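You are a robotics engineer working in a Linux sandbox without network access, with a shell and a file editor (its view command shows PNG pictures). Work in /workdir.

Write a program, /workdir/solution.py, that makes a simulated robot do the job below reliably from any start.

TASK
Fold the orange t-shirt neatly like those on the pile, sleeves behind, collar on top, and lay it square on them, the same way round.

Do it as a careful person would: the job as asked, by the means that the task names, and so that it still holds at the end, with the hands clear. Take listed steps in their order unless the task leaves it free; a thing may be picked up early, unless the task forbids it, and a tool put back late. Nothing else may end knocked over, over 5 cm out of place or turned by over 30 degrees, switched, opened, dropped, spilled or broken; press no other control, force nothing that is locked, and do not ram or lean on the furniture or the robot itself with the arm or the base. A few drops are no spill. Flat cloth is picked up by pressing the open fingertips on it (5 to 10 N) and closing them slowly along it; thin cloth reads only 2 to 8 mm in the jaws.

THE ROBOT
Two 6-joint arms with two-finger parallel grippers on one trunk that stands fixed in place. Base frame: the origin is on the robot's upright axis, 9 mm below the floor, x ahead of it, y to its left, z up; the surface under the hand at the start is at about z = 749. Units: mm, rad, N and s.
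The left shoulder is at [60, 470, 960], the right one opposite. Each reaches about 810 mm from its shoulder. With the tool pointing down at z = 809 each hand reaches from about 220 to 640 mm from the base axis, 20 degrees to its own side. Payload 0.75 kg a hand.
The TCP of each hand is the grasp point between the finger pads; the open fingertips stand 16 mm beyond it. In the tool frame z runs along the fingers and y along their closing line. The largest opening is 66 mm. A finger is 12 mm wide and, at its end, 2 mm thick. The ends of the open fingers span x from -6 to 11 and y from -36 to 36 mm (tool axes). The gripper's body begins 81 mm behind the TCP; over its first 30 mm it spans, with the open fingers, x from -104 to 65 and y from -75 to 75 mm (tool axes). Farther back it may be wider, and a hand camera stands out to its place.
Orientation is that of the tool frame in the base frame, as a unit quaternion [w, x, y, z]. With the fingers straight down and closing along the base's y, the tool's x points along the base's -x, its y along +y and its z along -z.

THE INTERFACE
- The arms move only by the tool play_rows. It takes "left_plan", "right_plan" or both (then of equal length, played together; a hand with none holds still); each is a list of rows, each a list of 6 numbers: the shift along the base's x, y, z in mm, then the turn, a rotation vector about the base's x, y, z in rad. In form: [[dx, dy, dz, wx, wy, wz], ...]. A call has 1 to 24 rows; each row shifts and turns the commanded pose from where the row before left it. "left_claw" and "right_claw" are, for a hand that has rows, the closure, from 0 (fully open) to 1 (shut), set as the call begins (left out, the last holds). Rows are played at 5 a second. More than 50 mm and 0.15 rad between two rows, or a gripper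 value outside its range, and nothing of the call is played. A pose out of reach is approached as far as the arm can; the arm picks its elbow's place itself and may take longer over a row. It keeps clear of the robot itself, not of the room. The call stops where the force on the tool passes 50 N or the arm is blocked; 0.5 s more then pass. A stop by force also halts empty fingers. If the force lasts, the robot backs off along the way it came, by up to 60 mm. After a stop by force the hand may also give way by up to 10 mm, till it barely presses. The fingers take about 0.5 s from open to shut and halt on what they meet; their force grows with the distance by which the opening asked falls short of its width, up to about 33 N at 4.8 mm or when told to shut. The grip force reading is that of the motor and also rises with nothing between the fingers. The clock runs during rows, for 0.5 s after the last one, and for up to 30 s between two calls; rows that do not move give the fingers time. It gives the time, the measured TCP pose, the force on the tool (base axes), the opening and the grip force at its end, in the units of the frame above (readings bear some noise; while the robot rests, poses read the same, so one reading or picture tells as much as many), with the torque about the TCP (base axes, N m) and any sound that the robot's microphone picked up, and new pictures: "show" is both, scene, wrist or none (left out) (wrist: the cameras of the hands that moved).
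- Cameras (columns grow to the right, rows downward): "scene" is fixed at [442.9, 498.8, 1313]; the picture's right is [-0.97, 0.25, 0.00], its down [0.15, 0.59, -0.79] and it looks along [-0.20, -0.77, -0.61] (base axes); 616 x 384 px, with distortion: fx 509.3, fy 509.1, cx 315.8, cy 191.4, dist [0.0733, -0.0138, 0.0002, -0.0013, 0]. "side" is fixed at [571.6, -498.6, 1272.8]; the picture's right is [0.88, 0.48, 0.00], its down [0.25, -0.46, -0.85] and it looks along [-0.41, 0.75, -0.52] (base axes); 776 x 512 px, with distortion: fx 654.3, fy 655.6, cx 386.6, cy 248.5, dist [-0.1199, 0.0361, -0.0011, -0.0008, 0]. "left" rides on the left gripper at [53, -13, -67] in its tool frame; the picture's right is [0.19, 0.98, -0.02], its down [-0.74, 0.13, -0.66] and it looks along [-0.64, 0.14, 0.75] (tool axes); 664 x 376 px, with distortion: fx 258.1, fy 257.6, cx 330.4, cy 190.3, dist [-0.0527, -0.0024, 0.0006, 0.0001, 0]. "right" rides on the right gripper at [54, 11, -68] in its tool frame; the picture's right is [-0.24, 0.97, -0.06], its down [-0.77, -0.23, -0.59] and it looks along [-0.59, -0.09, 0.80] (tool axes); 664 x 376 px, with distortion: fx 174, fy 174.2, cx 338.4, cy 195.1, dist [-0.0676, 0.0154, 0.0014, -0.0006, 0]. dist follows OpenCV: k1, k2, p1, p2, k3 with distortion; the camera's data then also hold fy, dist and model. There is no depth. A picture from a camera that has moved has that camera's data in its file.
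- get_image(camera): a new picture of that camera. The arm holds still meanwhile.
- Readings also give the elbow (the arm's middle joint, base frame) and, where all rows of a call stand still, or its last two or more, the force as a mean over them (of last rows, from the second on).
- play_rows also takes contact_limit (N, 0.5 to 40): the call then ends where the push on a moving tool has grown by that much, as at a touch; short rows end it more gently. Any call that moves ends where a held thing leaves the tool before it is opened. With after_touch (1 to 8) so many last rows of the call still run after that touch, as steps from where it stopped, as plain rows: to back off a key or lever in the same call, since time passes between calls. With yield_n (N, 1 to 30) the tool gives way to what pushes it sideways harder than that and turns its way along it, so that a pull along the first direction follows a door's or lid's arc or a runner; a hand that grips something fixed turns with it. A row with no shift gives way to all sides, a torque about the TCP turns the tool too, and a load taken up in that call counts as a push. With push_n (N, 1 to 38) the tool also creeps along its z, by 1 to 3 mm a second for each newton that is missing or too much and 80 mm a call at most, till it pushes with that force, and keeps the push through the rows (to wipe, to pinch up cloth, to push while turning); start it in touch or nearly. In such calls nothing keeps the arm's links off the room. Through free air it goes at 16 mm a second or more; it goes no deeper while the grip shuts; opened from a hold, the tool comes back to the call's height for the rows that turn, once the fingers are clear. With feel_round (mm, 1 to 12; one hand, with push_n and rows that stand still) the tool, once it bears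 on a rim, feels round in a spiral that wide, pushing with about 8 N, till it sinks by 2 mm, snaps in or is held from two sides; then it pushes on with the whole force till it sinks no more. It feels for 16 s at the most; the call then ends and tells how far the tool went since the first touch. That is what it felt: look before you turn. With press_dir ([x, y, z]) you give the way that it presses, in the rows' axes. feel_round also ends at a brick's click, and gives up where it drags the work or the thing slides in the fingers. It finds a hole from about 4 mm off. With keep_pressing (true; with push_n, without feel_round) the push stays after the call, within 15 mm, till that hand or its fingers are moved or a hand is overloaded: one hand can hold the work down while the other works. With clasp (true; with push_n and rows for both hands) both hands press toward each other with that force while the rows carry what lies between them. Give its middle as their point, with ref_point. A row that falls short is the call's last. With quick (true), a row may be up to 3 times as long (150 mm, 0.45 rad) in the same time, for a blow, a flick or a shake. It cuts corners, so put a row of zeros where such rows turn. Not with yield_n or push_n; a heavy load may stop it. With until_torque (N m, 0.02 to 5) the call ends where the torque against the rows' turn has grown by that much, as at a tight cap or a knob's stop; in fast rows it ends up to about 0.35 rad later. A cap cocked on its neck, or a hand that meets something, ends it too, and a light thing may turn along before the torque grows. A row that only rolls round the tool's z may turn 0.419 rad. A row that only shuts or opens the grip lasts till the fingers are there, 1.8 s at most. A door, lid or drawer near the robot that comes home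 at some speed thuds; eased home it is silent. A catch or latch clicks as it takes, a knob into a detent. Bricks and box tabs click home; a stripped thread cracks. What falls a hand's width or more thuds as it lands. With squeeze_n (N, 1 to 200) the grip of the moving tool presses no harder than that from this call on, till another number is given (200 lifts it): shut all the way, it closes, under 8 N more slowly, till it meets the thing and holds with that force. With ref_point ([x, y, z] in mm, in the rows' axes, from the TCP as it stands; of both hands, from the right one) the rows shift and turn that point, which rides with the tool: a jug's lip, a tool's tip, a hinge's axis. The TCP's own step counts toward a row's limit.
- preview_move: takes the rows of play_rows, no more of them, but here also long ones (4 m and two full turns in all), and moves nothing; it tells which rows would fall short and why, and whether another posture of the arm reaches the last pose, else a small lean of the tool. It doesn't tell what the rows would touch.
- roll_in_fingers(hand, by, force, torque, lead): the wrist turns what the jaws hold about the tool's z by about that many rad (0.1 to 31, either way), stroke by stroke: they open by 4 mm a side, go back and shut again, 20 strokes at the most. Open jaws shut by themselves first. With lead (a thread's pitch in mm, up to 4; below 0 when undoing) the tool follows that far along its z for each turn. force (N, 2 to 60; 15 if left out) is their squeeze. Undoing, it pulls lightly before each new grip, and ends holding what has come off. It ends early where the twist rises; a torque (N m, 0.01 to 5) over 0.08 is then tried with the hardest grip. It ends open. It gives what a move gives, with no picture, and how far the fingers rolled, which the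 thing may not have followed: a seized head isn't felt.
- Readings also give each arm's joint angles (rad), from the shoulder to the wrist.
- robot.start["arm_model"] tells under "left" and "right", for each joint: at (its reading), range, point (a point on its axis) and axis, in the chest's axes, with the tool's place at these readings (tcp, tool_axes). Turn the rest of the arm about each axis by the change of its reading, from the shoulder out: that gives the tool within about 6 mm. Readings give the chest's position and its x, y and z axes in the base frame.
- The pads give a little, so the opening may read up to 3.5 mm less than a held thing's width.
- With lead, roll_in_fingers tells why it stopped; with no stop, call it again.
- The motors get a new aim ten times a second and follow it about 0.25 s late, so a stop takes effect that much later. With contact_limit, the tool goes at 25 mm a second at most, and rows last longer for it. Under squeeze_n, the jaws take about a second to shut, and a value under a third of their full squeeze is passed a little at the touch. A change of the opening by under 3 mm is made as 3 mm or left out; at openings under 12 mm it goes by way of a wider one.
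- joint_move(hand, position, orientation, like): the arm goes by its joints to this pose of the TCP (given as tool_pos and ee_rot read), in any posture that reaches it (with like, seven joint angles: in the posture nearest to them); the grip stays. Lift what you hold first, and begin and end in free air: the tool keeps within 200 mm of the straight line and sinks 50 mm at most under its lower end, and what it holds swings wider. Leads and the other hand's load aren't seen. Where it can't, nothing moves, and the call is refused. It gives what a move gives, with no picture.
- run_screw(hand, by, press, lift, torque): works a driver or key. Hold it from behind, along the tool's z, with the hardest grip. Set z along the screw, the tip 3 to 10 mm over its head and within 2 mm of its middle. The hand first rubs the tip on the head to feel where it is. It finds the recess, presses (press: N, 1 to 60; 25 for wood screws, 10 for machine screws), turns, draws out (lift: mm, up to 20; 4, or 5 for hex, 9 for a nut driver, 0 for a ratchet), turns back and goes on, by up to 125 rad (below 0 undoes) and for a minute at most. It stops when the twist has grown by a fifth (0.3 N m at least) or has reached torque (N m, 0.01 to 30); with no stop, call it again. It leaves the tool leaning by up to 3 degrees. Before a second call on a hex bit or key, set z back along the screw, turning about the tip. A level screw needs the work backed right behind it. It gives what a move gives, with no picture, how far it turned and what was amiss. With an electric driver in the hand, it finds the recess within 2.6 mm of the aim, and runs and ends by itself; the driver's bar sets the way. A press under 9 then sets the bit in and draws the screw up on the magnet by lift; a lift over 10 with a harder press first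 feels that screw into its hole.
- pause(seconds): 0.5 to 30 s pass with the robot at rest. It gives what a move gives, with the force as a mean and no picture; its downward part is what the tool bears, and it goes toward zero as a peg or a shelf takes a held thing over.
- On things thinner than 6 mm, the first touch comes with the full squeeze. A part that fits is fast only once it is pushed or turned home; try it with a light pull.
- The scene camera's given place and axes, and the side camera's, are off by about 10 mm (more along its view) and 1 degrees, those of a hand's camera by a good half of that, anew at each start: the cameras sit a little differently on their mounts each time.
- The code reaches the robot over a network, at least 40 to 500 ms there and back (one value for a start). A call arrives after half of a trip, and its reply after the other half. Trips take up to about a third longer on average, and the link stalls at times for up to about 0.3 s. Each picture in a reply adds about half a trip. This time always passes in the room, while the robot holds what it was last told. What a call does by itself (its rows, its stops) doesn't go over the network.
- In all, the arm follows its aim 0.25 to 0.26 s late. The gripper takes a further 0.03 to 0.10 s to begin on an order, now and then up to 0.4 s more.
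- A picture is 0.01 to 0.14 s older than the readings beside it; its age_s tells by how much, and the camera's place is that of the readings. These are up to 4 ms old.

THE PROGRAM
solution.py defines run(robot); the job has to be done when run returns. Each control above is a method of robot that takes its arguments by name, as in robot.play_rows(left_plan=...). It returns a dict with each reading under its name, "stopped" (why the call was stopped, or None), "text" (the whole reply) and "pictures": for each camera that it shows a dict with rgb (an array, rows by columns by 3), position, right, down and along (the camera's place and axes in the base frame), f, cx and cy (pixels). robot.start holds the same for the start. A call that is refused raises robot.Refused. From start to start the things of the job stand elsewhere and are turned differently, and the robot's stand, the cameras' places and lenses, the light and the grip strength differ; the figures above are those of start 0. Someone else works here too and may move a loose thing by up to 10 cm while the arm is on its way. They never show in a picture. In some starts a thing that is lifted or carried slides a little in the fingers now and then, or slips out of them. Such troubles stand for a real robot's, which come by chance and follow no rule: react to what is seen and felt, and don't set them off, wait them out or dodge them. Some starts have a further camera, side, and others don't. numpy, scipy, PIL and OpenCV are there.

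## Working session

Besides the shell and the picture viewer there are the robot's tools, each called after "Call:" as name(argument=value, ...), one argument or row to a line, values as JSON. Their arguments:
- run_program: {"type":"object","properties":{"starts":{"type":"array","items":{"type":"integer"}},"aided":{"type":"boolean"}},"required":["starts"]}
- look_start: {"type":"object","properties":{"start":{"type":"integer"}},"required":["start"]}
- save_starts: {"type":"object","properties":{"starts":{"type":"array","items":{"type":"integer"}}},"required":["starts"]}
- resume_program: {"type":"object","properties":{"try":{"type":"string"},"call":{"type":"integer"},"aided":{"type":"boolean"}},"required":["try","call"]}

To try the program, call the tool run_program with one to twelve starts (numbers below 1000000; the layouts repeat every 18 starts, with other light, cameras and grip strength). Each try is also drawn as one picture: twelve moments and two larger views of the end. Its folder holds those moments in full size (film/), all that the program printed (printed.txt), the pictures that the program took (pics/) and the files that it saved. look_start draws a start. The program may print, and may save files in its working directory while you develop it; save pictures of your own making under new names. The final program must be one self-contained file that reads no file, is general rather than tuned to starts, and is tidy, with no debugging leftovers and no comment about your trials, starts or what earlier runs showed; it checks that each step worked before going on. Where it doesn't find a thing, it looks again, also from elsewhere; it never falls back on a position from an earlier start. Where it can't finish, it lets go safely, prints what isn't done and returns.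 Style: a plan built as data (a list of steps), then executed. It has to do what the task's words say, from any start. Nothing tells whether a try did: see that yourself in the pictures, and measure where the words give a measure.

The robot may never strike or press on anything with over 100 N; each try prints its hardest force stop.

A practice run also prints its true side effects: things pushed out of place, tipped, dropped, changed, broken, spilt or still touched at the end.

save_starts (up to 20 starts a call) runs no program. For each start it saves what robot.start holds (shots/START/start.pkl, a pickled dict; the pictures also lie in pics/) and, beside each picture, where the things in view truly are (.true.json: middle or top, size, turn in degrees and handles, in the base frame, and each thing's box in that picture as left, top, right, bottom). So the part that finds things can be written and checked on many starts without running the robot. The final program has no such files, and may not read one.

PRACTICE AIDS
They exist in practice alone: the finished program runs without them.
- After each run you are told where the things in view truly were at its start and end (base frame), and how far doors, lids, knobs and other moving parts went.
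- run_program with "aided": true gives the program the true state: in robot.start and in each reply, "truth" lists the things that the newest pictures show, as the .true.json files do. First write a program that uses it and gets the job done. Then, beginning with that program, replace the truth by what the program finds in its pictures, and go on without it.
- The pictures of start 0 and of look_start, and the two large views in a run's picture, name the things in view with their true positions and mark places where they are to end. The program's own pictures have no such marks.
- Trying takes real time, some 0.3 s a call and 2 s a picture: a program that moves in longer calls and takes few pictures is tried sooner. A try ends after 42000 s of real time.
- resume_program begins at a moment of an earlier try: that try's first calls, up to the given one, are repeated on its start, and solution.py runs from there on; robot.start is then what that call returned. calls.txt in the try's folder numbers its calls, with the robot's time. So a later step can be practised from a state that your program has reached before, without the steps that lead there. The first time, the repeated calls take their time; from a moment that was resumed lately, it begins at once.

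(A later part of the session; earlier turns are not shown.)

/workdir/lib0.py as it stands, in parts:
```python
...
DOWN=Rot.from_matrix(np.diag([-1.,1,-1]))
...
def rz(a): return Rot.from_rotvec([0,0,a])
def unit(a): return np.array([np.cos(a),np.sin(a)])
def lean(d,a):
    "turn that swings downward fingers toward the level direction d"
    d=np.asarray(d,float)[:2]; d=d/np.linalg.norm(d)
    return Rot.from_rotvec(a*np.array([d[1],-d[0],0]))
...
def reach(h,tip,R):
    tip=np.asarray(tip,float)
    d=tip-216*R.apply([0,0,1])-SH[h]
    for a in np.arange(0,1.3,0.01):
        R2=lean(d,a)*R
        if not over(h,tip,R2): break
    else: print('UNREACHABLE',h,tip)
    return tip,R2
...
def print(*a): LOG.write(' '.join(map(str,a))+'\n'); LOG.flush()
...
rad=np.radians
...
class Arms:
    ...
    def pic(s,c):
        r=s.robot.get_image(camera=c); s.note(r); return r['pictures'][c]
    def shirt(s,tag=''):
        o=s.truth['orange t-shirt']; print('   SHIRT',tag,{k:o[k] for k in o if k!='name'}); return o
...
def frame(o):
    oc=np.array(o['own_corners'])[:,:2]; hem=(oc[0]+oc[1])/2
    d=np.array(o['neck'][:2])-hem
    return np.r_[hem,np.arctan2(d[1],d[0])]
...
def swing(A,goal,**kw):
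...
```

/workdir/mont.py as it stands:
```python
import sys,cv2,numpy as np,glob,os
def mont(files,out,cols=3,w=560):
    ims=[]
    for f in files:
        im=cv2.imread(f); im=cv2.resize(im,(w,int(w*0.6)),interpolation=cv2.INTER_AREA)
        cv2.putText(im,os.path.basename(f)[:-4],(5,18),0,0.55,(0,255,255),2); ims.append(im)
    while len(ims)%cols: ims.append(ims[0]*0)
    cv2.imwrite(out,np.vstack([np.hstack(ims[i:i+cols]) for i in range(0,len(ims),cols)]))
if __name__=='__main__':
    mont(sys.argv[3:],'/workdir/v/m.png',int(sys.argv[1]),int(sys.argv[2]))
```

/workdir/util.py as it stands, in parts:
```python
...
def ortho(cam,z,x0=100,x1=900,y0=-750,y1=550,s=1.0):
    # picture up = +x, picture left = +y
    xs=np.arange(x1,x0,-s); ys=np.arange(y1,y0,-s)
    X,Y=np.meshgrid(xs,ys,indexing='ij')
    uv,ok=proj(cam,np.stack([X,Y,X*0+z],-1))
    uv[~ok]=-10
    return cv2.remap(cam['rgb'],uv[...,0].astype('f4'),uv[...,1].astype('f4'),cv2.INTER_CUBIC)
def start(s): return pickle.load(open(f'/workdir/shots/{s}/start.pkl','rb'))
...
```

Call:
run_program(
  starts=[0,1,2,3,4,9,14,15],
  aided=true,
)

```text
start 0: the program ran to its end; ended at 50 s after 26 calls; force stops 0; side effects: none; picture: runs/004_start0/film.png
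truly, at the start (base frame, mm): orange t-shirt middle [426.0, 54.0, 751.0], its own corners (two of the hem, then the upper outer ends) [[197.0, -117.0, 751.0], [191.0, 216.0, 751.0], [535.0, 309.0, 752.0], [545.0, -196.0, 752.0]], the middle of its top edge [628.0, 58.0, 751.0], 100% lying open; folded blue kids t-shirt middle [365.0, -447.0, 779.0]; folded teal kids t-shirt middle [362.0, -439.0, 759.0]
truly, at the end (base frame, mm): orange t-shirt middle [340.0, 79.0, 756.0], its own corners (two of the hem, then the upper outer ends) [[369.0, -148.0, 767.0], [251.0, -141.0, 756.0], [359.0, 197.0, 765.0], [331.0, 179.0, 773.0]], the middle of its top edge [346.0, 273.0, 751.0], 53% lying open; folded blue kids t-shirt middle [365.0, -447.0, 779.0]; folded teal kids t-shirt middle [362.0, -439.0, 759.0]

start 1: the program ran to its end; ended at 64 s after 26 calls; force stops 0; side effects: none; picture: runs/004_start1/film.png
truly, at the start (base frame, mm): orange t-shirt middle [454.0, 50.0, 741.0], its own corners (two of the hem, then the upper outer ends) [[183.0, -40.0, 740.0], [282.0, 278.0, 741.0], [639.0, 256.0, 741.0], [488.0, -225.0, 741.0]], the middle of its top edge [647.0, -11.0, 740.0], 100% lying open; folded blue kids t-shirt middle [322.0, -393.0, 769.0]; folded teal kids t-shirt middle [314.0, -390.0, 748.0]
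truly, at the end (base frame, mm): orange t-shirt middle [334.0, 87.0, 746.0], its own corners (two of the hem, then the upper outer ends) [[357.0, -131.0, 760.0], [274.0, -145.0, 754.0], [353.0, 158.0, 756.0], [309.0, 203.0, 771.0]], the middle of its top edge [348.0, 289.0, 740.0], 54% lying open; folded blue kids t-shirt middle [322.0, -393.0, 769.0]; folded teal kids t-shirt middle [314.0, -390.0, 748.0]

start 2: the program ran to its end; ended at 54 s after 26 calls; force stops 0; side effects: none; picture: runs/004_start2/film.png
truly, at the start (base frame, mm): orange t-shirt middle [434.0, 71.0, 735.0], its own corners (two of the hem, then the upper outer ends) [[217.0, -114.0, 735.0], [190.0, 218.0, 735.0], [528.0, 331.0, 736.0], [569.0, -172.0, 736.0]], the middle of its top edge [636.0, 87.0, 734.0], 100% lying open; folded blue kids t-shirt middle [395.0, -358.0, 763.0]
truly, at the end (base frame, mm): orange t-shirt middle [351.0, 89.0, 740.0], its own corners (two of the hem, then the upper outer ends) [[380.0, -133.0, 743.0], [308.0, -128.0, 757.0], [393.0, 192.0, 752.0], [335.0, 191.0, 767.0]], the middle of its top edge [358.0, 289.0, 734.0], 53% lying open; folded blue kids t-shirt middle [395.0, -358.0, 763.0]; folded teal kids t-shirt middle [387.0, -355.0, 743.0]

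start 3: the program ran to its end; ended at 73 s after 26 calls; force stops 0; side effects: none; picture: runs/004_start3/film.png
truly, at the start (base frame, mm): orange t-shirt middle [443.0, 148.0, 750.0], its own corners (two of the hem, then the upper outer ends) [[209.0, -16.0, 749.0], [213.0, 317.0, 750.0], [560.0, 399.0, 750.0], [554.0, -106.0, 750.0]], the middle of its top edge [645.0, 145.0, 749.0], 100% lying open; folded blue kids t-shirt middle [487.0, -297.0, 778.0]; folded teal kids t-shirt middle [479.0, -294.0, 757.0]
truly, at the end (base frame, mm): orange t-shirt middle [340.0, 87.0, 755.0], its own corners (two of the hem, then the upper outer ends) [[381.0, -139.0, 767.0], [278.0, -143.0, 759.0], [354.0, 190.0, 765.0], [309.0, 192.0, 782.0]], the middle of its top edge [346.0, 289.0, 749.0], 56% lying open; folded blue kids t-shirt middle [487.0, -297.0, 778.0]; folded teal kids t-shirt middle [479.0, -294.0, 757.0]

start 4: the program ran to its end; ended at 54 s after 26 calls; force stops 0; side effects: none; picture: runs/004_start4/film.png
truly, at the start (base frame, mm): orange t-shirt middle [419.0, 124.0, 732.0], its own corners (two of the hem, then the upper outer ends) [[185.0, -38.0, 732.0], [190.0, 295.0, 732.0], [538.0, 375.0, 733.0], [530.0, -130.0, 733.0]], the middle of its top edge [622.0, 121.0, 732.0], 100% lying open; folded blue kids t-shirt middle [522.0, -335.0, 760.0]; folded teal kids t-shirt middle [515.0, -329.0, 740.0]
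truly, at the end (base frame, mm): orange t-shirt middle [341.0, 85.0, 737.0], its own corners (two of the hem, then the upper outer ends) [[375.0, -143.0, 746.0], [184.0, -106.0, 732.0], [361.0, 190.0, 751.0], [334.0, 180.0, 753.0]], the middle of its top edge [346.0, 282.0, 732.0], 58% lying open; folded blue kids t-shirt middle [522.0, -335.0, 760.0]; folded teal kids t-shirt middle [515.0, -329.0, 740.0]

start 9: the program ran to its end; ended at 59 s after 26 calls; force stops 0; side effects: none; picture: runs/004_start9/film.png
truly, at the start (base frame, mm): orange t-shirt middle [458.0, 109.0, 745.0], its own corners (two of the hem, then the upper outer ends) [[212.0, -35.0, 745.0], [243.0, 297.0, 745.0], [596.0, 349.0, 746.0], [548.0, -153.0, 746.0]], the middle of its top edge [660.0, 90.0, 745.0], 100% lying open; folded blue kids t-shirt middle [544.0, -319.0, 773.0]; folded teal kids t-shirt middle [540.0, -311.0, 753.0]
truly, at the end (base frame, mm): orange t-shirt middle [338.0, 88.0, 751.0], its own corners (two of the hem, then the upper outer ends) [[359.0, -130.0, 766.0], [188.0, -97.0, 752.0], [377.0, 188.0, 763.0], [337.0, 202.0, 767.0]], the middle of its top edge [342.0, 288.0, 745.0], 57% lying open; folded blue kids t-shirt middle [544.0, -319.0, 773.0]; folded teal kids t-shirt middle [540.0, -311.0, 753.0]

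start 14: the program ran to its end; ended at 52 s after 26 calls; force stops 0; side effects: none; picture: runs/004_start14/film.png
truly, at the start (base frame, mm): orange t-shirt middle [468.0, 156.0, 744.0], its own corners (two of the hem, then the upper outer ends) [[334.0, -96.0, 743.0], [186.0, 202.0, 744.0], [458.0, 433.0, 744.0], [683.0, -19.0, 744.0]], the middle of its top edge [649.0, 246.0, 743.0], 100% lying open
truly, at the end (base frame, mm): orange t-shirt middle [343.0, 84.0, 748.0], its own corners (two of the hem, then the upper outer ends) [[392.0, -133.0, 768.0], [272.0, -151.0, 755.0], [385.0, 177.0, 753.0], [348.0, 209.0, 767.0]], the middle of its top edge [341.0, 284.0, 743.0], 60% lying open; folded blue kids t-shirt middle [450.0, -352.0, 772.0]; folded teal kids t-shirt middle [447.0, -345.0, 751.0]

start 15: the program ran to its end; ended at 54 s after 26 calls; force stops 0; side effects: none; picture: runs/004_start15/film.png
truly, at the start (base frame, mm): orange t-shirt middle [513.0, 161.0, 743.0], its own corners (two of the hem, then the upper outer ends) [[299.0, -28.0, 742.0], [265.0, 303.0, 743.0], [600.0, 424.0, 743.0], [653.0, -78.0, 743.0]], the middle of its top edge [714.0, 182.0, 742.0], 100% lying open; folded blue kids t-shirt middle [615.0, -296.0, 771.0]; folded teal kids t-shirt middle [606.0, -295.0, 750.0]
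truly, at the end (base frame, mm): orange t-shirt middle [341.0, 89.0, 747.0], its own corners (two of the hem, then the upper outer ends) [[383.0, -133.0, 762.0], [265.0, -140.0, 753.0], [361.0, 184.0, 758.0], [322.0, 195.0, 773.0]], the middle of its top edge [353.0, 290.0, 742.0], 57% lying open
```

```bash
cd /workdir; ls runs/004_start0; cut -c1-230 runs/004_start0/log.txt | grep -v swing | head -60
```

```text
calls.txt
film
film.png
log.txt
look_1.pkl
look_2.pkl
look_3.pkl
look_4.pkl
pics
printed.txt
solution.py
   SHIRT  {'centre': [426.0, 54.0, 751.0], 'corners': [[197.0, -117.0, 751.0], [545.0, -196.0, 752.0], [535.0, 309.0, 752.0], [191.0, 216.0, 751.0]], 'top_z': 758.0, 'own_corners': [[197.0, -117.0, 751.0], [191.0, 216.0, 751.0], [
{'w': 40, 'a': 25, 'tilt': 30}
1 above l t 2.2 cmd [521. 186. 799.] err [-5.4  3.7 -0.6] rot [-0.3  1.9  0.6] z [ 0.  0. -1.] F [-5.6, 4.8, 0.6] w 0.0   2
1 above r t 2.2 cmd [271. -29. 799.] err [-3.  -8.4  3.5] rot [-0.2 -0.1 -0.2] z [ 0.  0. -1.] F [-2.8, -5.7, 0.7] w 0.0   2
2 press l t 3.4 cmd [521. 186. 741.] err [-0.2  1.   9.7] rot [-0.8  0.9  0.3] z [ 0.  0. -1.] F [0.4, -1.4, 7.6] w 0.0   13
2 press r t 3.4 cmd [271. -29. 741.] err [-0.7 -1.8 11.1] rot [ 0.9 -0.4 -0.1] z [ 0.  0. -1.] F [-1.7, -2.7, 10.1] w 0.0   13
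3 slide l t 7.8 cmd [363. 197. 744.] err [2.8 5.5 6.7] rot [ 0.2 -1.   0.6] z [ 0.  0. -1.] F [1.2, 1.9, 5.8] w 0.0   104
3 slide r t 7.8 cmd [577. -62. 744.] err [-5.3  6.9  8.7] rot [0.6 1.4 1. ] z [ 0.26  0.21 -0.94] F [-7.8, -5.1, 9.7] w 0.0   104
4 up l t 8.8 cmd [363. 197. 819.] err [-5.4  6.5 -6. ] rot [1.  0.3 0.4] z [ 0.  0. -1.] F [0.4, 1.5, -3.8] w 0.0   122
4 up r t 8.8 cmd [577. -62. 819.] err [ -9.6  -2.9 -24.7] rot [-1.4  3.9  0.7] z [ 0.27  0.21 -0.94] F [1.5, 1.0, -3.5] w 0.0   122
   SHIRT 1 {'centre': [487.0, 82.0, 753.0], 'corners': [[321.0, -118.0, 751.0], [641.0, -137.0, 751.0], [575.0, 261.0, 751.0], [247.0, 229.0, 752.0]], 'top_z': 776.0, 'own_corners': [[641.0, -137.0, 751.0], [321.0, -118.0, 751.0],
want [ 495.         -135.            1.57079633] got [ 481.         -127.5           1.47608694]
7 press l t 15.8 cmd [281. 208. 742.] err [0.6 1.4 9.2] rot [-0.5  1.4  0.4] z [ 0.  0. -1.] F [-0.4, 0.0, 5.0] w 39.9   136
7 press r t 15.8 cmd [325. -62. 742.] err [ 0.3 -2.  10.5] rot [ 0.3  1.4 -0.4] z [ 0.  0. -1.] F [-1.8, -2.6, 9.2] w 39.7   136
8 close l t 17.0 cmd [281. 208. 744.] err [-0.3  1.7  7. ] rot [-0.5  1.6  0.3] z [ 0.  0. -1.] F [1.7, -0.1, 4.6] w 4.6   163
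8 close r t 17.0 cmd [325. -62. 744.] err [ 1.  -0.9  8. ] rot [ 0.6  1.2 -0.1] z [ 0.  0. -1.] F [0.0, -0.5, 5.7] w 0.0   163
9 arc1 l t 18.9 cmd [393. 197. 849.] err [-6.4  2.6  3.5] rot [-0.2  2.1  0.2] z [ 0.  0. -1.] F [-3.7, 3.4, -1.2] w 4.4   232
9 arc1 r t 18.9 cmd [368. -67. 794.] err [-5.7 -3.1  0.6] rot [-0.1  2.   0.2] z [ 0.  0. -1.] F [-3.8, -4.9, 1.2] w 0.0   232
10 arc2 l t 20.9 cmd [506. 187. 764.] err [-7.4  0.3  2.7] rot [0.5 2.5 0.2] z [-0.34 -0.04 -0.94] F [-10.0, 4.8, 0.9] w 4.4   310
10 arc2 r t 20.9 cmd [412. -71. 764.] err [-5.4 -2.4  0.7] rot [-0.4  1.8 -0. ] z [-0.44  0.09 -0.89] F [-7.7, -6.2, 2.4] w 0.0   310
11 open l t 22.2 cmd [506. 187. 764.] err [-7.  -0.5  2.5] rot [0.2 2.7 0.1] z [-0.34 -0.04 -0.94] F [-9.8, 4.7, 2.2] w 20.3   338
11 open r t 22.2 cmd [412. -71. 764.] err [-5.6 -1.7  0.6] rot [-0.2  1.9 -0.2] z [-0.44  0.09 -0.89] F [-7.6, -6.7, 1.9] w 19.9   338
12 away l t 24.0 cmd [551. 182. 829.] err [ -9.5   0.9 -15.3] rot [ 0.7  4.1 -0. ] z [-0.14 -0.13 -0.98] F [0.1, -1.3, -2.8] w 20.3   373
12 away r t 24.0 cmd [456. -75. 829.] err [ -8.   -1.8 -16.7] rot [-1.   3.6  0.2] z [-0.31  0.19 -0.93] F [-0.9, 0.1, -2.0] w 19.9   373
   SHIRT 2 {'centre': [501.0, 80.0, 754.0], 'corners': [[622.0, -147.0, 751.0], [721.0, 105.0, 751.0], [408.0, 280.0, 756.0], [338.0, -113.0, 763.0]], 'top_z': 777.0, 'own_corners': [[622.0, -147.0, 751.0], [357.0, -119.0, 756.0],
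expect [ 626.84344818 -141.35419148] [502.13208287 306.44635046]
14 above l t 28.8 cmd [435. 223. 799.] err [-5.5  4.2  2.7] rot [-0.6  2.  -0. ] z [ 0.  0. -1.] F [-4.0, 3.6, 1.6] w 0.0   377
14 above r t 28.8 cmd [408. -56. 799.] err [-6.5 -3.7  1.5] rot [0.4 1.5 0.7] z [ 0.  0. -1.] F [-5.1, -5.9, 1.1] w 0.0   377
15 press l t 30.0 cmd [435. 223. 741.] err [ 1.3  0.7 11.3] rot [-1.2  0.9  0.1] z [ 0.  0. -1.] F [-0.4, 0.0, 10.9] w 0.0   386
15 press r t 30.0 cmd [408. -56. 741.] err [-3.4  0.3 10.6] rot [1.  0.9 0.5] z [ 0.  0. -1.] F [-2.3, -2.5, 8.6] w 0.0   386
16 slide l t 32.2 cmd [265. 218. 744.] err [ 5.7 -0.3  8.3] rot [-1.6  0.2  0.4] z [ 0.  0. -1.] F [4.7, -2.7, 5.8] w 0.0   443
16 slide r t 32.2 cmd [265. -68. 744.] err [ 9.7 -1.   8.1] rot [ 1.2  0.4 -0.5] z [ 0.  0. -1.] F [3.5, 3.4, 6.9] w 0.0   443
17 up l t 33.3 cmd [265. 218. 819.] err [-4.6  6.9  0.3] rot [0.1 1.7 0.1] z [ 0.  0. -1.] F [0.4, 0.1, -3.9] w 0.0   467
17 up r t 33.3 cmd [265. -68. 819.] err [-2.6 -8.8 -9.2] rot [-0.9  1.8 -0.3] z [ 0.  0. -1.] F [0.7, 0.7, -3.4] w 0.0   467
   SHIRT 3 {'centre': [357.0, 84.0, 753.0], 'corners': [[494.0, -148.0, 751.0], [581.0, 190.0, 751.0], [233.0, 268.0, 756.0], [209.0, -130.0, 764.0]], 'top_z': 772.0, 'own_corners': [[494.0, -148.0, 751.0], [228.0, -135.0, 756.0],
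want [ 320.         -135.            1.57079633] got [ 327.50260445 -148.93127688    1.57638961]
20 press l t 39.7 cmd [557. 167. 742.] err [0.9 2.4 9.2] rot [-0.9  1.4  0. ] z [ 0.  0. -1.] F [2.0, -0.4, 10.4] w 39.7   484
20 press r t 39.7 cmd [489. -98. 742.] err [-4.4  0.7  8.7] rot [0.6 1.5 0.3] z [ 0.  0. -1.] F [0.5, 0.3, 9.9] w 40.3   484
21 close l t 41.0 cmd [557. 167. 744.] err [1.4 2.2 6.9] rot [-0.9  1.2  0.3] z [ 0.  0. -1.] F [-3.0, 1.4, 6.8] w 3.6   521
21 close r t 41.0 cmd [489. -98. 744.] err [-5.6  2.9  7.6] rot [0.6 1.6 0.5] z [ 0.  0. -1.] F [-7.2, -3.5, 7.7] w 3.2   521
22 arc1 l t 42.9 cmd [444. 167. 849.] err [-4.5  1.7 -6.7] rot [ 0.4  2.8 -0.2] z [ 0.  0. -1.] F [5.8, -3.8, -1.7] w 3.6   573
22 arc1 r t 42.9 cmd [445. -98. 794.] err [ -4.1  -4.6 -12.1] rot [-0.9  2.8  0. ] z [ 0.  0. -1.] F [7.3, 6.0, -2.2] w 3.2   573
23 arc2 l t 44.9 cmd [331. 166. 764.] err [-2.5  0.2  8.4] rot [-0.6  1.6  0.3] z [ 0.5   0.   -0.87] F [1.6, -1.0, 1.7] w 3.6   627
23 arc2 r t 44.9 cmd [402. -99. 764.] err [-2.5 -4.4 -3.7] rot [-0.6  2.7  0.2] z [ 0.5   0.   -0.87] F [3.6, 3.3, -0.5] w 3.0   627
24 open l t 46.3 cmd [331. 166. 764.] err [-3.2 -0.5  7.4] rot [-0.6  1.5 -0.1] z [ 0.5   0.   -0.87] F [-0.4, -0.3, 1.7] w 19.6   662
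24 open r t 46.3 cmd [402. -99. 764.] err [-1.2 -4.5 -3. ] rot [-0.6  2.2  0.2] z [ 0.5   0.   -0.87] F [2.2, 2.3, -2.0] w 19.9   662
25 away l t 47.9 cmd [286. 166. 829.] err [-1.2  5.2 -2.3] rot [0.5 2.  0.2] z [ 0.5   0.   -0.87] F [1.0, -1.3, -2.6] w 19.6   693
25 away r t 47.9 cmd [357. -99. 829.] err [-1.4 -4.  -6.1] rot [-0.7  2.1  0.2] z [ 0.5   0.   -0.87] F [1.9, 3.9, -2.7] w 19.9   693
   SHIRT 4 {'centre': [340.0, 79.0, 756.0], 'corners': [[429.0, -146.0, 751.0], [427.0, 269.0, 751.0], [249.0, 267.0, 757.0], [231.0, -138.0, 763.0]], 'top_z': 777.0, 'own_corners': [[369.0, -148.0, 767.0], [251.0, -141.0, 756.0],
frame [ 347.50229161 -148.81941179    1.57638961]
```

```bash
cd /workdir && cat > looks.py <<'EOF'
import sys
from util import *
run=sys.argv[1]; tags=sys.argv[2].split(','); S=float(sys.argv[3]); half=[float(x) for x in sys.argv[4].split(',')]
cols=[]
for d in sorted(glob.glob(f'runs/{run}_*'),key=lambda d:int(d.split('start')[1].split('_')[0])):
    col=[]
    for t in tags:
        t,c=t.split(':')
        try: pics,T,z=pickle.load(open(f'{d}/look_{t}.pkl','rb'))
        except Exception: col.append(np.zeros((len(np.arange(0,2*half[0],S)),len(np.arange(0,2*half[1],S)),3),'u1')); continue
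        o=T['orange t-shirt']; x,y,zz=o['centre']
        im=ortho(pics[{'l':'left','r':'right','s':'scene'}[c]],zz,x-half[0],x+half[0],y-half[1],y+half[1],S)[...,::-1].copy()
        cv2.putText(im,d.split('start')[1]+':'+t,(3,16),0,0.55,(255,0,0),2); col.append(im)
    cols.append(np.vstack(col))
n=int(sys.argv[5]) if len(sys.argv)>5 else len(cols)
while len(cols)%n: cols.append(cols[0]*0)
cv2.imwrite('v/m.png',np.vstack([np.hstack(cols[i:i+n]) for i in range(0,len(cols),n)]))
EOF
python3 looks.py 004 1:r,2:r,4:r,4:l 2.6 300,290; for d in runs/004*; do echo $d $(grep -E " close " $d/log.txt | sed 's/.*, \(.*\)\] w \([0-9.]*\).*/F\1 w\2/'); done
```

```text
runs/004_start0 F4.6 w4.6 F5.7 w0.0 F6.8 w3.6 F7.7 w3.2
runs/004_start1 F3.2 w2.7 F6.2 w0.0 F7.2 w3.4 F9.0 w3.7
runs/004_start14 F5.6 w2.5 F2.6 w0.0 F7.1 w2.5 F6.8 w2.9
runs/004_start15 F8.2 w2.7 F0.3 w0.0 F8.0 w3.8 F5.7 w2.4
runs/004_start2 F6.0 w3.3 F5.5 w2.2 F6.9 w3.7 F7.5 w3.0
runs/004_start3 F12.0 w5.5 F2.1 w0.0 F8.1 w4.2 F7.4 w2.5
runs/004_start4 F3.4 w4.0 F4.1 w0.0 F7.2 w2.2 F7.0 w3.2
runs/004_start9 F5.9 w4.0 F1.7 w0.0 F8.9 w2.5 F5.6 w3.1
```

View /workdir/v/m.png

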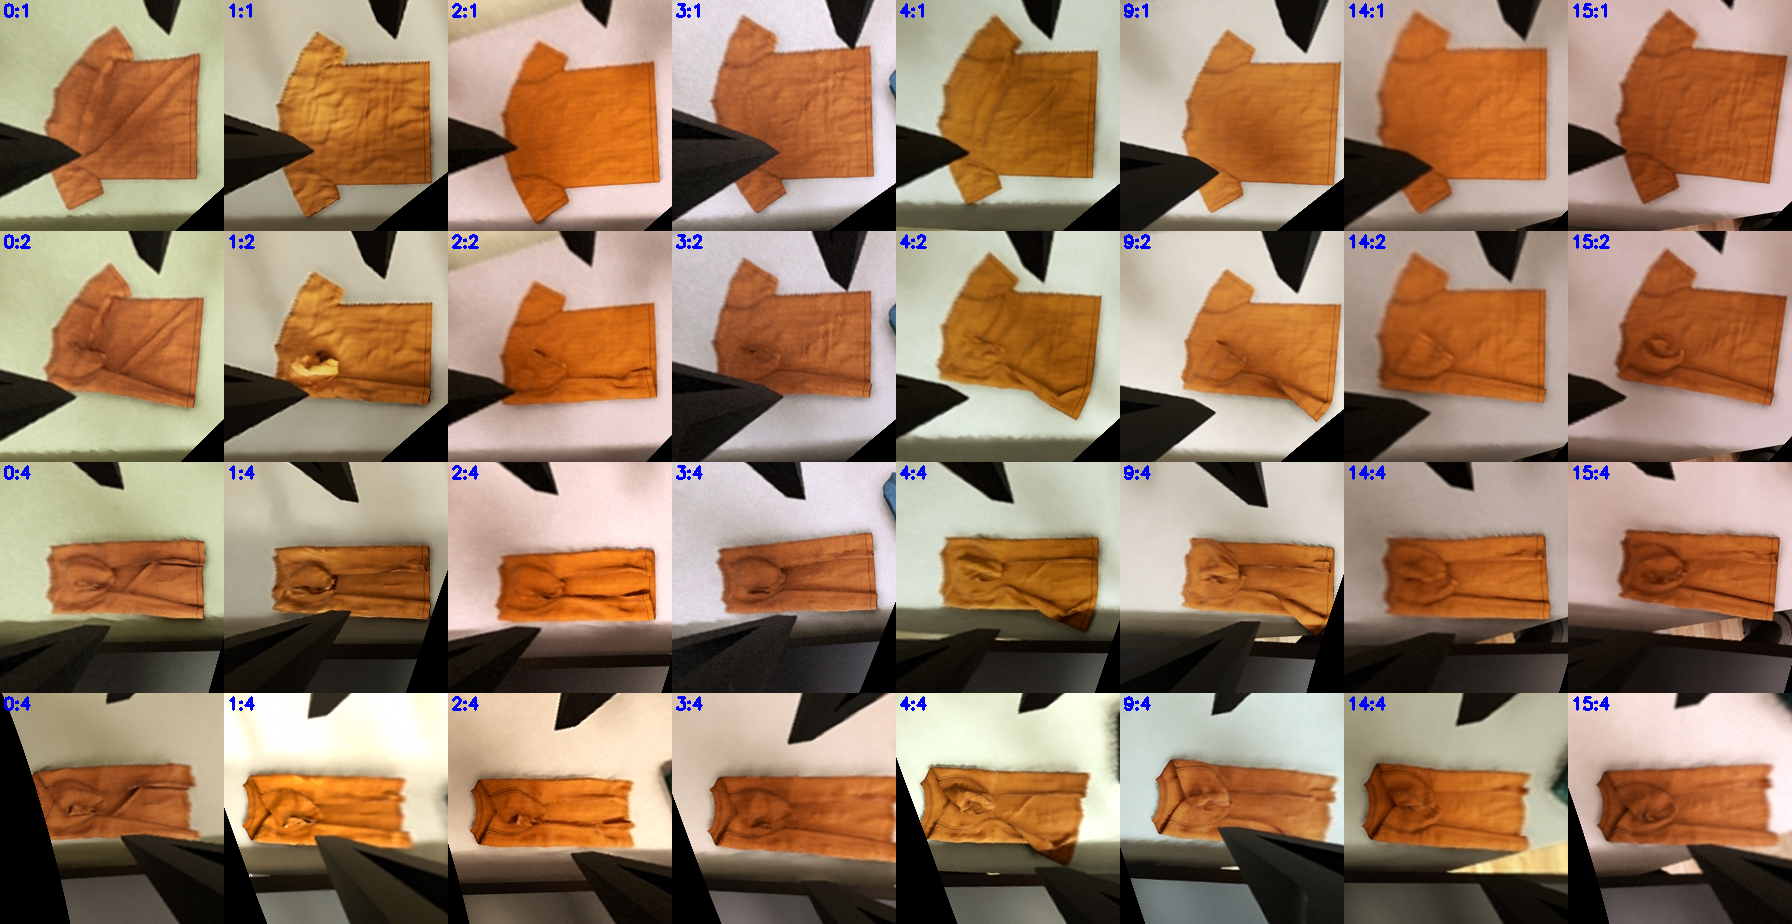

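```bash
cd /workdir/runs; ls 004_start0/pics/*.png | xargs -n1 basename | tr '\n' ' '; f=""; for s in 0 14 2; do p=($(ls 004_start$s/pics/*right.png)); q=($(ls 004_start$s/pics/*left.png)); f="$f ${p[2]} ${p[3]} ${p[9]} ${p[10]} ${p[11]}"; done; q=($(ls 004_start2/pics/*left.png)); f="$f ${q[2]} ${q[3]} ${q[4]} ${q[5]} ${q[7]}"; python3 /workdir/mont.py 5 380 $f; grep -h "SHIRT 1" 004_start{0,14,3,15}/log.txt | sed 's/.*own_corners//'; grep -h "^7 press r" 004_start{0,14,3,15}/log.txt
```

```text
000_left.png 000_right.png 000_scene.png 000_side.png 006_left.png 006_right.png 006_scene.png 007_left.png 007_right.png 009_left.png 009_right.png 011_left.png 011_right.png 011_scene.png 012_left.png 012_right.png 012_scene.png 015_left.png 015_right.png 015_scene.png 021_left.png 021_right.png 021_scene.png 022_left.png 022_right.png 024_left.png 024_right.png 026_left.png 026_right.png 026_scene.png 027_left.png 027_right.png 027_scene.png 030_left.png 030_right.png 030_scene.png ': [[641.0, -137.0, 751.0], [321.0, -118.0, 751.0], [255.0, 238.0, 751.0], [725.0, 94.0, 750.0]], 'lies_open': 0.92, 'neck': [518.0, 262.0, 751.0]}
': [[651.0, -133.0, 744.0], [320.0, -120.0, 746.0], [246.0, 228.0, 745.0], [749.0, 209.0, 745.0]], 'lies_open': 1.0, 'neck': [501.0, 307.0, 743.0]}
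': [[640.0, -140.0, 749.0], [311.0, -120.0, 751.0], [244.0, 229.0, 751.0], [745.0, 191.0, 751.0]], 'lies_open': 1.0, 'neck': [501.0, 299.0, 749.0]}
': [[649.0, -137.0, 742.0], [320.0, -114.0, 743.0], [251.0, 229.0, 744.0], [753.0, 197.0, 743.0]], 'lies_open': 1.0, 'neck': [507.0, 299.0, 742.0]}
7 press r t 15.8 cmd [325. -62. 742.] err [ 0.3 -2.  10.5] rot [ 0.3  1.4 -0.4] z [ 0.  0. -1.] F [-1.8, -2.6, 9.2] w 39.7   136
7 press r t 15.0 cmd [328. -71. 735.] err [-0.7 -3.5  9.7] rot [ 0.2  1.5 -0.5] z [ 0.  0. -1.] F [-1.1, -1.4, 4.7] w 55.4   102
7 press r t 20.1 cmd [317. -71. 741.] err [ 2.3 -1.8  7.8] rot [ 0.4  1.1 -0.6] z [ 0.  0. -1.] F [0.3, 0.2, 4.0] w 39.5   150
7 press r t 16.1 cmd [326. -67. 734.] err [ 1.1 -3.6  7.7] rot [ 0.2  1.6 -0.5] z [ 0.  0. -1.] F [-0.4, -1.7, 4.7] w 40.0   116
```

View /workdir/v/m.png

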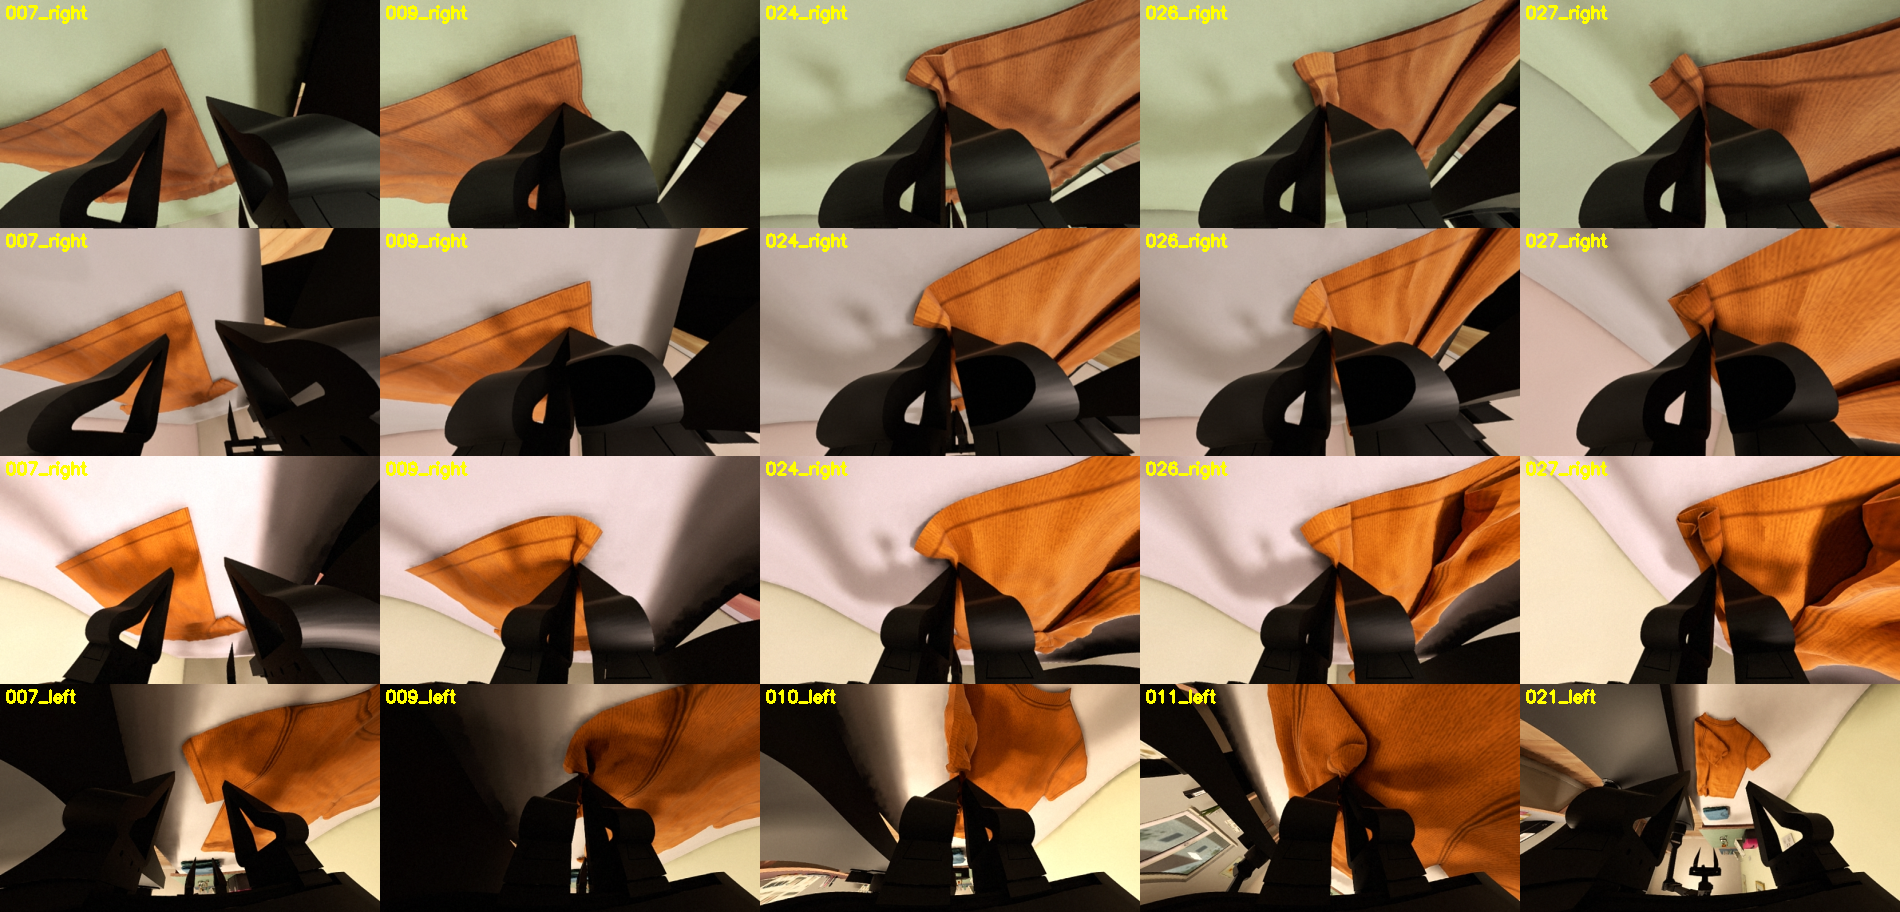

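```bash
cd /workdir && cat > e4.py <<'EOF'
def run(robot):
    import pickle
    A=Arms(robot); o=A.shirt(); f=frame(o); z=o['centre'][2]-2
    data=[]
    def keep(r): data.append(({k:v for k,v in r.items() if k!='text'},dict(A.truth)))
    keep(robot.start)
    # x, |y|, height, yaw (mirrored), lean forward
    for x,y,hh,yaw,ln in [(330,200,330,60,15),(420,250,330,90,15),(300,150,380,20,5),(260,130,260,0,10),(330,140,150,90,0),(330,140,150,0,0),(480,160,150,90,0),
                       (520,220,150,130,0),(540,240,250,150,10),(330,220,120,90,10),(300,140,120,45,0),(450,140,120,0,0),(450,140,200,-90,-25),(380,330,300,90,20)]:
        goal={}
        for h,s in (('left',1),('right',-1)):
            a=-s*rad(yaw); goal[h]=reach(h,[x,s*y+30,z+hh],lean(unit(a),rad(ln))*rz(a)*DOWN)
        keep(swing(A,goal,show='wrist',hold=1))
    for c in ('scene','side'):
        data.append(({'pictures':{c:A.pic(c)}},dict(A.truth)))
    pickle.dump(data,open('cal.pkl','wb'))
EOF
cat lib0.py e4.py > solution.py
```

```text
(no output)
```

Call:
run_program(
  starts=[0,2,3,4,5,9,14,15],
  aided=true,
)

```text
start 0: the program ran to its end; ended at 40 s after 17 calls; force stops 0; side effects: none; picture: runs/005_start0/film.png
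truly, at the start (base frame, mm): orange t-shirt middle [426.0, 54.0, 751.0], its own corners (two of the hem, then the upper outer ends) [[197.0, -117.0, 751.0], [191.0, 216.0, 751.0], [535.0, 309.0, 752.0], [545.0, -196.0, 752.0]], the middle of its top edge [628.0, 58.0, 751.0], 100% lying open; folded blue kids t-shirt middle [365.0, -447.0, 779.0]; folded teal kids t-shirt middle [362.0, -439.0, 759.0]
truly, at the end (base frame, mm): orange t-shirt middle [426.0, 54.0, 751.0], its own corners (two of the hem, then the upper outer ends) [[197.0, -117.0, 751.0], [191.0, 216.0, 751.0], [535.0, 309.0, 752.0], [545.0, -196.0, 752.0]], the middle of its top edge [628.0, 58.0, 751.0], 100% lying open; folded blue kids t-shirt middle [365.0, -447.0, 779.0]; folded teal kids t-shirt middle [362.0, -439.0, 759.0]

start 2: the program ran to its end; ended at 39 s after 17 calls; force stops 0; side effects: none; picture: runs/005_start2/film.png
truly, at the start (base frame, mm): orange t-shirt middle [434.0, 71.0, 735.0], its own corners (two of the hem, then the upper outer ends) [[217.0, -114.0, 735.0], [190.0, 218.0, 735.0], [528.0, 331.0, 736.0], [569.0, -172.0, 736.0]], the middle of its top edge [636.0, 87.0, 734.0], 100% lying open; folded blue kids t-shirt middle [395.0, -358.0, 763.0]
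truly, at the end (base frame, mm): orange t-shirt middle [434.0, 71.0, 735.0], its own corners (two of the hem, then the upper outer ends) [[217.0, -114.0, 735.0], [190.0, 218.0, 735.0], [528.0, 331.0, 736.0], [569.0, -172.0, 736.0]], the middle of its top edge [636.0, 87.0, 734.0], 100% lying open; folded blue kids t-shirt middle [395.0, -358.0, 763.0]; folded teal kids t-shirt middle [387.0, -355.0, 743.0]
truly, parts that move: socket switch turns from -7 (shut) to 7 (open) degrees: -7 at the start, -7 to -7 on the way, -7 at the end

start 3: the program ran to its end; ended at 53 s after 17 calls; force stops 0; side effects: none; picture: runs/005_start3/film.png
truly, at the start (base frame, mm): orange t-shirt middle [443.0, 148.0, 750.0], its own corners (two of the hem, then the upper outer ends) [[209.0, -16.0, 749.0], [213.0, 317.0, 750.0], [560.0, 399.0, 750.0], [554.0, -106.0, 750.0]], the middle of its top edge [645.0, 145.0, 749.0], 100% lying open; folded blue kids t-shirt middle [487.0, -297.0, 778.0]; folded teal kids t-shirt middle [479.0, -294.0, 757.0]
truly, at the end (base frame, mm): orange t-shirt middle [443.0, 148.0, 750.0], its own corners (two of the hem, then the upper outer ends) [[209.0, -16.0, 749.0], [213.0, 317.0, 750.0], [560.0, 399.0, 750.0], [554.0, -106.0, 750.0]], the middle of its top edge [645.0, 145.0, 749.0], 100% lying open; folded blue kids t-shirt middle [487.0, -297.0, 778.0]; folded teal kids t-shirt middle [479.0, -294.0, 757.0]

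start 4: the program ran to its end; ended at 38 s after 17 calls; force stops 0; side effects: none; picture: runs/005_start4/film.png
truly, at the start (base frame, mm): orange t-shirt middle [419.0, 124.0, 732.0], its own corners (two of the hem, then the upper outer ends) [[185.0, -38.0, 732.0], [190.0, 295.0, 732.0], [538.0, 375.0, 733.0], [530.0, -130.0, 733.0]], the middle of its top edge [622.0, 121.0, 732.0], 100% lying open; folded blue kids t-shirt middle [522.0, -335.0, 760.0]; folded teal kids t-shirt middle [515.0, -329.0, 740.0]
truly, at the end (base frame, mm): orange t-shirt middle [419.0, 124.0, 732.0], its own corners (two of the hem, then the upper outer ends) [[185.0, -38.0, 732.0], [190.0, 295.0, 732.0], [538.0, 375.0, 733.0], [530.0, -130.0, 733.0]], the middle of its top edge [622.0, 121.0, 732.0], 100% lying open; folded blue kids t-shirt middle [522.0, -335.0, 760.0]; folded teal kids t-shirt middle [515.0, -329.0, 740.0]
truly, parts that move: socket switch turns from -7 (shut) to 7 (open) degrees: -7 at the start, -7 to -7 on the way, -7 at the end; second socket switch turns from -7 (shut) to 7 (open) degrees: 7 at the start, 7 to 7 on the way, 7 at the end

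start 5: the program ran to its end; ended at 41 s after 17 calls; force stops 0; side effects: none; picture: runs/005_start5/film.png
truly, at the start (base frame, mm): orange t-shirt middle [462.0, 50.0, 746.0], its own corners (two of the hem, then the upper outer ends) [[243.0, -133.0, 745.0], [219.0, 199.0, 746.0], [558.0, 310.0, 746.0], [595.0, -193.0, 746.0]], the middle of its top edge [664.0, 65.0, 745.0], 100% lying open; folded blue kids t-shirt middle [351.0, -357.0, 774.0]; folded teal kids t-shirt middle [344.0, -352.0, 753.0]
truly, at the end (base frame, mm): orange t-shirt middle [462.0, 50.0, 746.0], its own corners (two of the hem, then the upper outer ends) [[243.0, -133.0, 745.0], [219.0, 199.0, 746.0], [558.0, 310.0, 746.0], [595.0, -193.0, 746.0]], the middle of its top edge [664.0, 65.0, 745.0], 100% lying open; folded blue kids t-shirt middle [351.0, -357.0, 774.0]; folded teal kids t-shirt middle [344.0, -352.0, 753.0]

start 9: the program ran to its end; ended at 47 s after 17 calls; force stops 0; side effects: none; picture: runs/005_start9/film.png
truly, at the start (base frame, mm): orange t-shirt middle [458.0, 109.0, 745.0], its own corners (two of the hem, then the upper outer ends) [[212.0, -35.0, 745.0], [243.0, 297.0, 745.0], [596.0, 349.0, 746.0], [548.0, -153.0, 746.0]], the middle of its top edge [660.0, 90.0, 745.0], 100% lying open; folded blue kids t-shirt middle [544.0, -319.0, 773.0]; folded teal kids t-shirt middle [540.0, -311.0, 753.0]
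truly, at the end (base frame, mm): orange t-shirt middle [458.0, 109.0, 745.0], its own corners (two of the hem, then the upper outer ends) [[212.0, -35.0, 745.0], [243.0, 297.0, 745.0], [596.0, 349.0, 746.0], [548.0, -153.0, 746.0]], the middle of its top edge [660.0, 90.0, 745.0], 100% lying open; folded blue kids t-shirt middle [544.0, -319.0, 773.0]; folded teal kids t-shirt middle [540.0, -311.0, 753.0]

start 14: the program ran to its end; ended at 41 s after 17 calls; force stops 0; side effects: none; picture: runs/005_start14/film.png
truly, at the start (base frame, mm): orange t-shirt middle [468.0, 156.0, 744.0], its own corners (two of the hem, then the upper outer ends) [[334.0, -96.0, 743.0], [186.0, 202.0, 744.0], [458.0, 433.0, 744.0], [683.0, -19.0, 744.0]], the middle of its top edge [649.0, 246.0, 743.0], 100% lying open
truly, at the end (base frame, mm): orange t-shirt middle [468.0, 156.0, 744.0], its own corners (two of the hem, then the upper outer ends) [[334.0, -96.0, 743.0], [186.0, 202.0, 744.0], [458.0, 433.0, 744.0], [683.0, -19.0, 744.0]], the middle of its top edge [649.0, 246.0, 743.0], 100% lying open; folded blue kids t-shirt middle [450.0, -352.0, 772.0]; folded teal kids t-shirt middle [447.0, -345.0, 751.0]

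start 15: the program ran to its end; ended at 44 s after 17 calls; force stops 0; side effects: none; picture: runs/005_start15/film.png
truly, at the start (base frame, mm): orange t-shirt middle [513.0, 161.0, 743.0], its own corners (two of the hem, then the upper outer ends) [[299.0, -28.0, 742.0], [265.0, 303.0, 743.0], [600.0, 424.0, 743.0], [653.0, -78.0, 743.0]], the middle of its top edge [714.0, 182.0, 742.0], 100% lying open; folded blue kids t-shirt middle [615.0, -296.0, 771.0]; folded teal kids t-shirt middle [606.0, -295.0, 750.0]
truly, at the end (base frame, mm): orange t-shirt middle [513.0, 161.0, 743.0], its own corners (two of the hem, then the upper outer ends) [[299.0, -28.0, 742.0], [265.0, 303.0, 743.0], [600.0, 424.0, 743.0], [653.0, -78.0, 743.0]], the middle of its top edge [714.0, 182.0, 742.0], 100% lying open; folded blue kids t-shirt middle [615.0, -296.0, 771.0]; folded teal kids t-shirt middle [606.0, -295.0, 750.0]
```

```bash
cd /workdir && cat > seg.py <<'EOF'
import cv2, numpy as np
from scipy import ndimage
def warmth(rgb):
    c=cv2.GaussianBlur(rgb.astype(np.float32),(0,0),1.0)
    r,g,b=c[...,0],c[...,1],c[...,2]
    return (r-b)/(r+b+16), (r-g)/(r+g+16), c
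def orange_mask(rgb):
    s,h,c=warmth(rgb)
    hue=(c[...,1]-c[...,2])/np.maximum(c[...,0]-c[...,2],1)
    core=(s>0.36)&(h>0.14)&(hue>0.2)&(c[...,0]>50)
    if core.sum()<100: return core
    level=np.percentile(s[core],70)
    m=((s>0.62*level)&(h>0.08)&(hue>0.1)).astype(np.uint8)
    return cv2.morphologyEx(m,cv2.MORPH_OPEN,np.ones((3,3),np.uint8))>0
def sample(img,p):
    q=p.reshape(-1,2)
    return np.stack([ndimage.map_coordinates(img[...,k],[q[:,1],q[:,0]],order=1,mode='nearest') for k in range(3)],-1).reshape(p.shape[:-1]+(3,))
def edges(rgb,mask):
    img=cv2.GaussianBlur(rgb.astype(np.float32),(0,0),0.7)
    cs=[c[:,0].astype(float) for c in cv2.findContours(mask.astype(np.uint8),cv2.RETR_EXTERNAL,cv2.CHAIN_APPROX_NONE)[0] if len(c)>40]
    if not cs: return np.zeros((0,2))
    p=np.vstack([ndimage.gaussian_filter1d(c,1,axis=0,mode='wrap') for c in cs])
    t=np.vstack([ndimage.gaussian_filter1d(c,2.5,axis=0,mode='wrap',order=1) for c in cs])
    n=np.c_[-t[:,1],t[:,0]]/(np.linalg.norm(t,axis=1)[:,None]+1e-9)
    d=np.arange(-4,5.01,0.5)
    prof=sample(img,p[:,None]+d[None,:,None]*n[:,None])
    a,b=prof[:,:2].mean(1),prof[:,-2:].mean(1)
    H,W=mask.shape
    ok=(p[:,0]>4)&(p[:,0]<W-5)&(p[:,1]>4)&(p[:,1]<H-5)&(b[:,2]>1.4*a[:,2]+6)&(b[:,1]>0.9*a[:,1])&(b[:,0]>0.5*a[:,0])
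    w=np.clip((prof[...,2]-a[:,None,2])/np.maximum(b-a,1)[:,None,2],0,1)
    off=d[-1]+0.25-0.5*np.clip((w-0.2)/0.4,0,1).sum(1)
    return (p+off[:,None]*n)[ok]
def rays(cam,uv):
    k1,k2,p1,p2,k3=cam['dist']
    xd=(uv[:,0]-cam['cx'])/cam['f']; yd=(uv[:,1]-cam['cy'])/cam['fy']
    x,y=xd.copy(),yd.copy()
    with np.errstate(all='ignore'):
      for _ in range(60):
        r2=x*x+y*y; g=1+k1*r2+k2*r2*r2+k3*r2**3
        ex=x*g+2*p1*x*y+p2*(r2+2*x*x)-xd; ey=y*g+p1*(r2+2*y*y)+2*p2*x*y-yd
        sl=np.maximum(1+3*k1*r2+5*k2*r2*r2,1)
        x=x-ex/sl; y=y-ey/sl
      ok=np.hypot(ex,ey)<1e-3
    return np.c_[x,y,np.ones_like(x)][ok],ok
EOF
python3 -c "
from util import *; from seg import *
ims=[]
for s,c in [(0,'scene'),(1,'scene'),(7,'scene'),(10,'scene'),(14,'scene'),(2,'right'),(3,'right'),(7,'right'),(8,'right'),(11,'right'),(14,'right'),(15,'right'),(2,'left'),(5,'left'),(11,'left'),(12,'left')]:
    p=start(s)['pictures'][c]; m=orange_mask(p['rgb']); e=edges(p['rgb'],m); print(p['dist'][:2],end='')
    im=p['rgb'][...,::-1].copy(); im[m]=im[m]//2+np.array([100,0,100],'u1')
    for x,y in e: cv2.circle(im,(int(round(x)),int(round(y))),1,(0,255,0),-1)
    ims.append(cv2.resize(im,(440,255),interpolation=cv2.INTER_AREA))
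cv2.imwrite('v/m.png',np.vstack([np.hstack(ims[i:i+4]) for i in range(0,16,4)]))
"
```

```text
[ 0.0733 -0.0138][ 0.0431 -0.0062][ 0.0115 -0.0063][ 0.0159 -0.0032][ 0.0258 -0.0079][-0.0905  0.0112][-0.0897  0.0355][-0.0981  0.007 ][-0.0422 -0.0007][-0.0519  0.0126][-0.0309  0.0039][-0.0375  0.0115][-0.0829  0.0084][-0.0472  0.0043][-0.07    0.0177][-0.065   0.0237]
```

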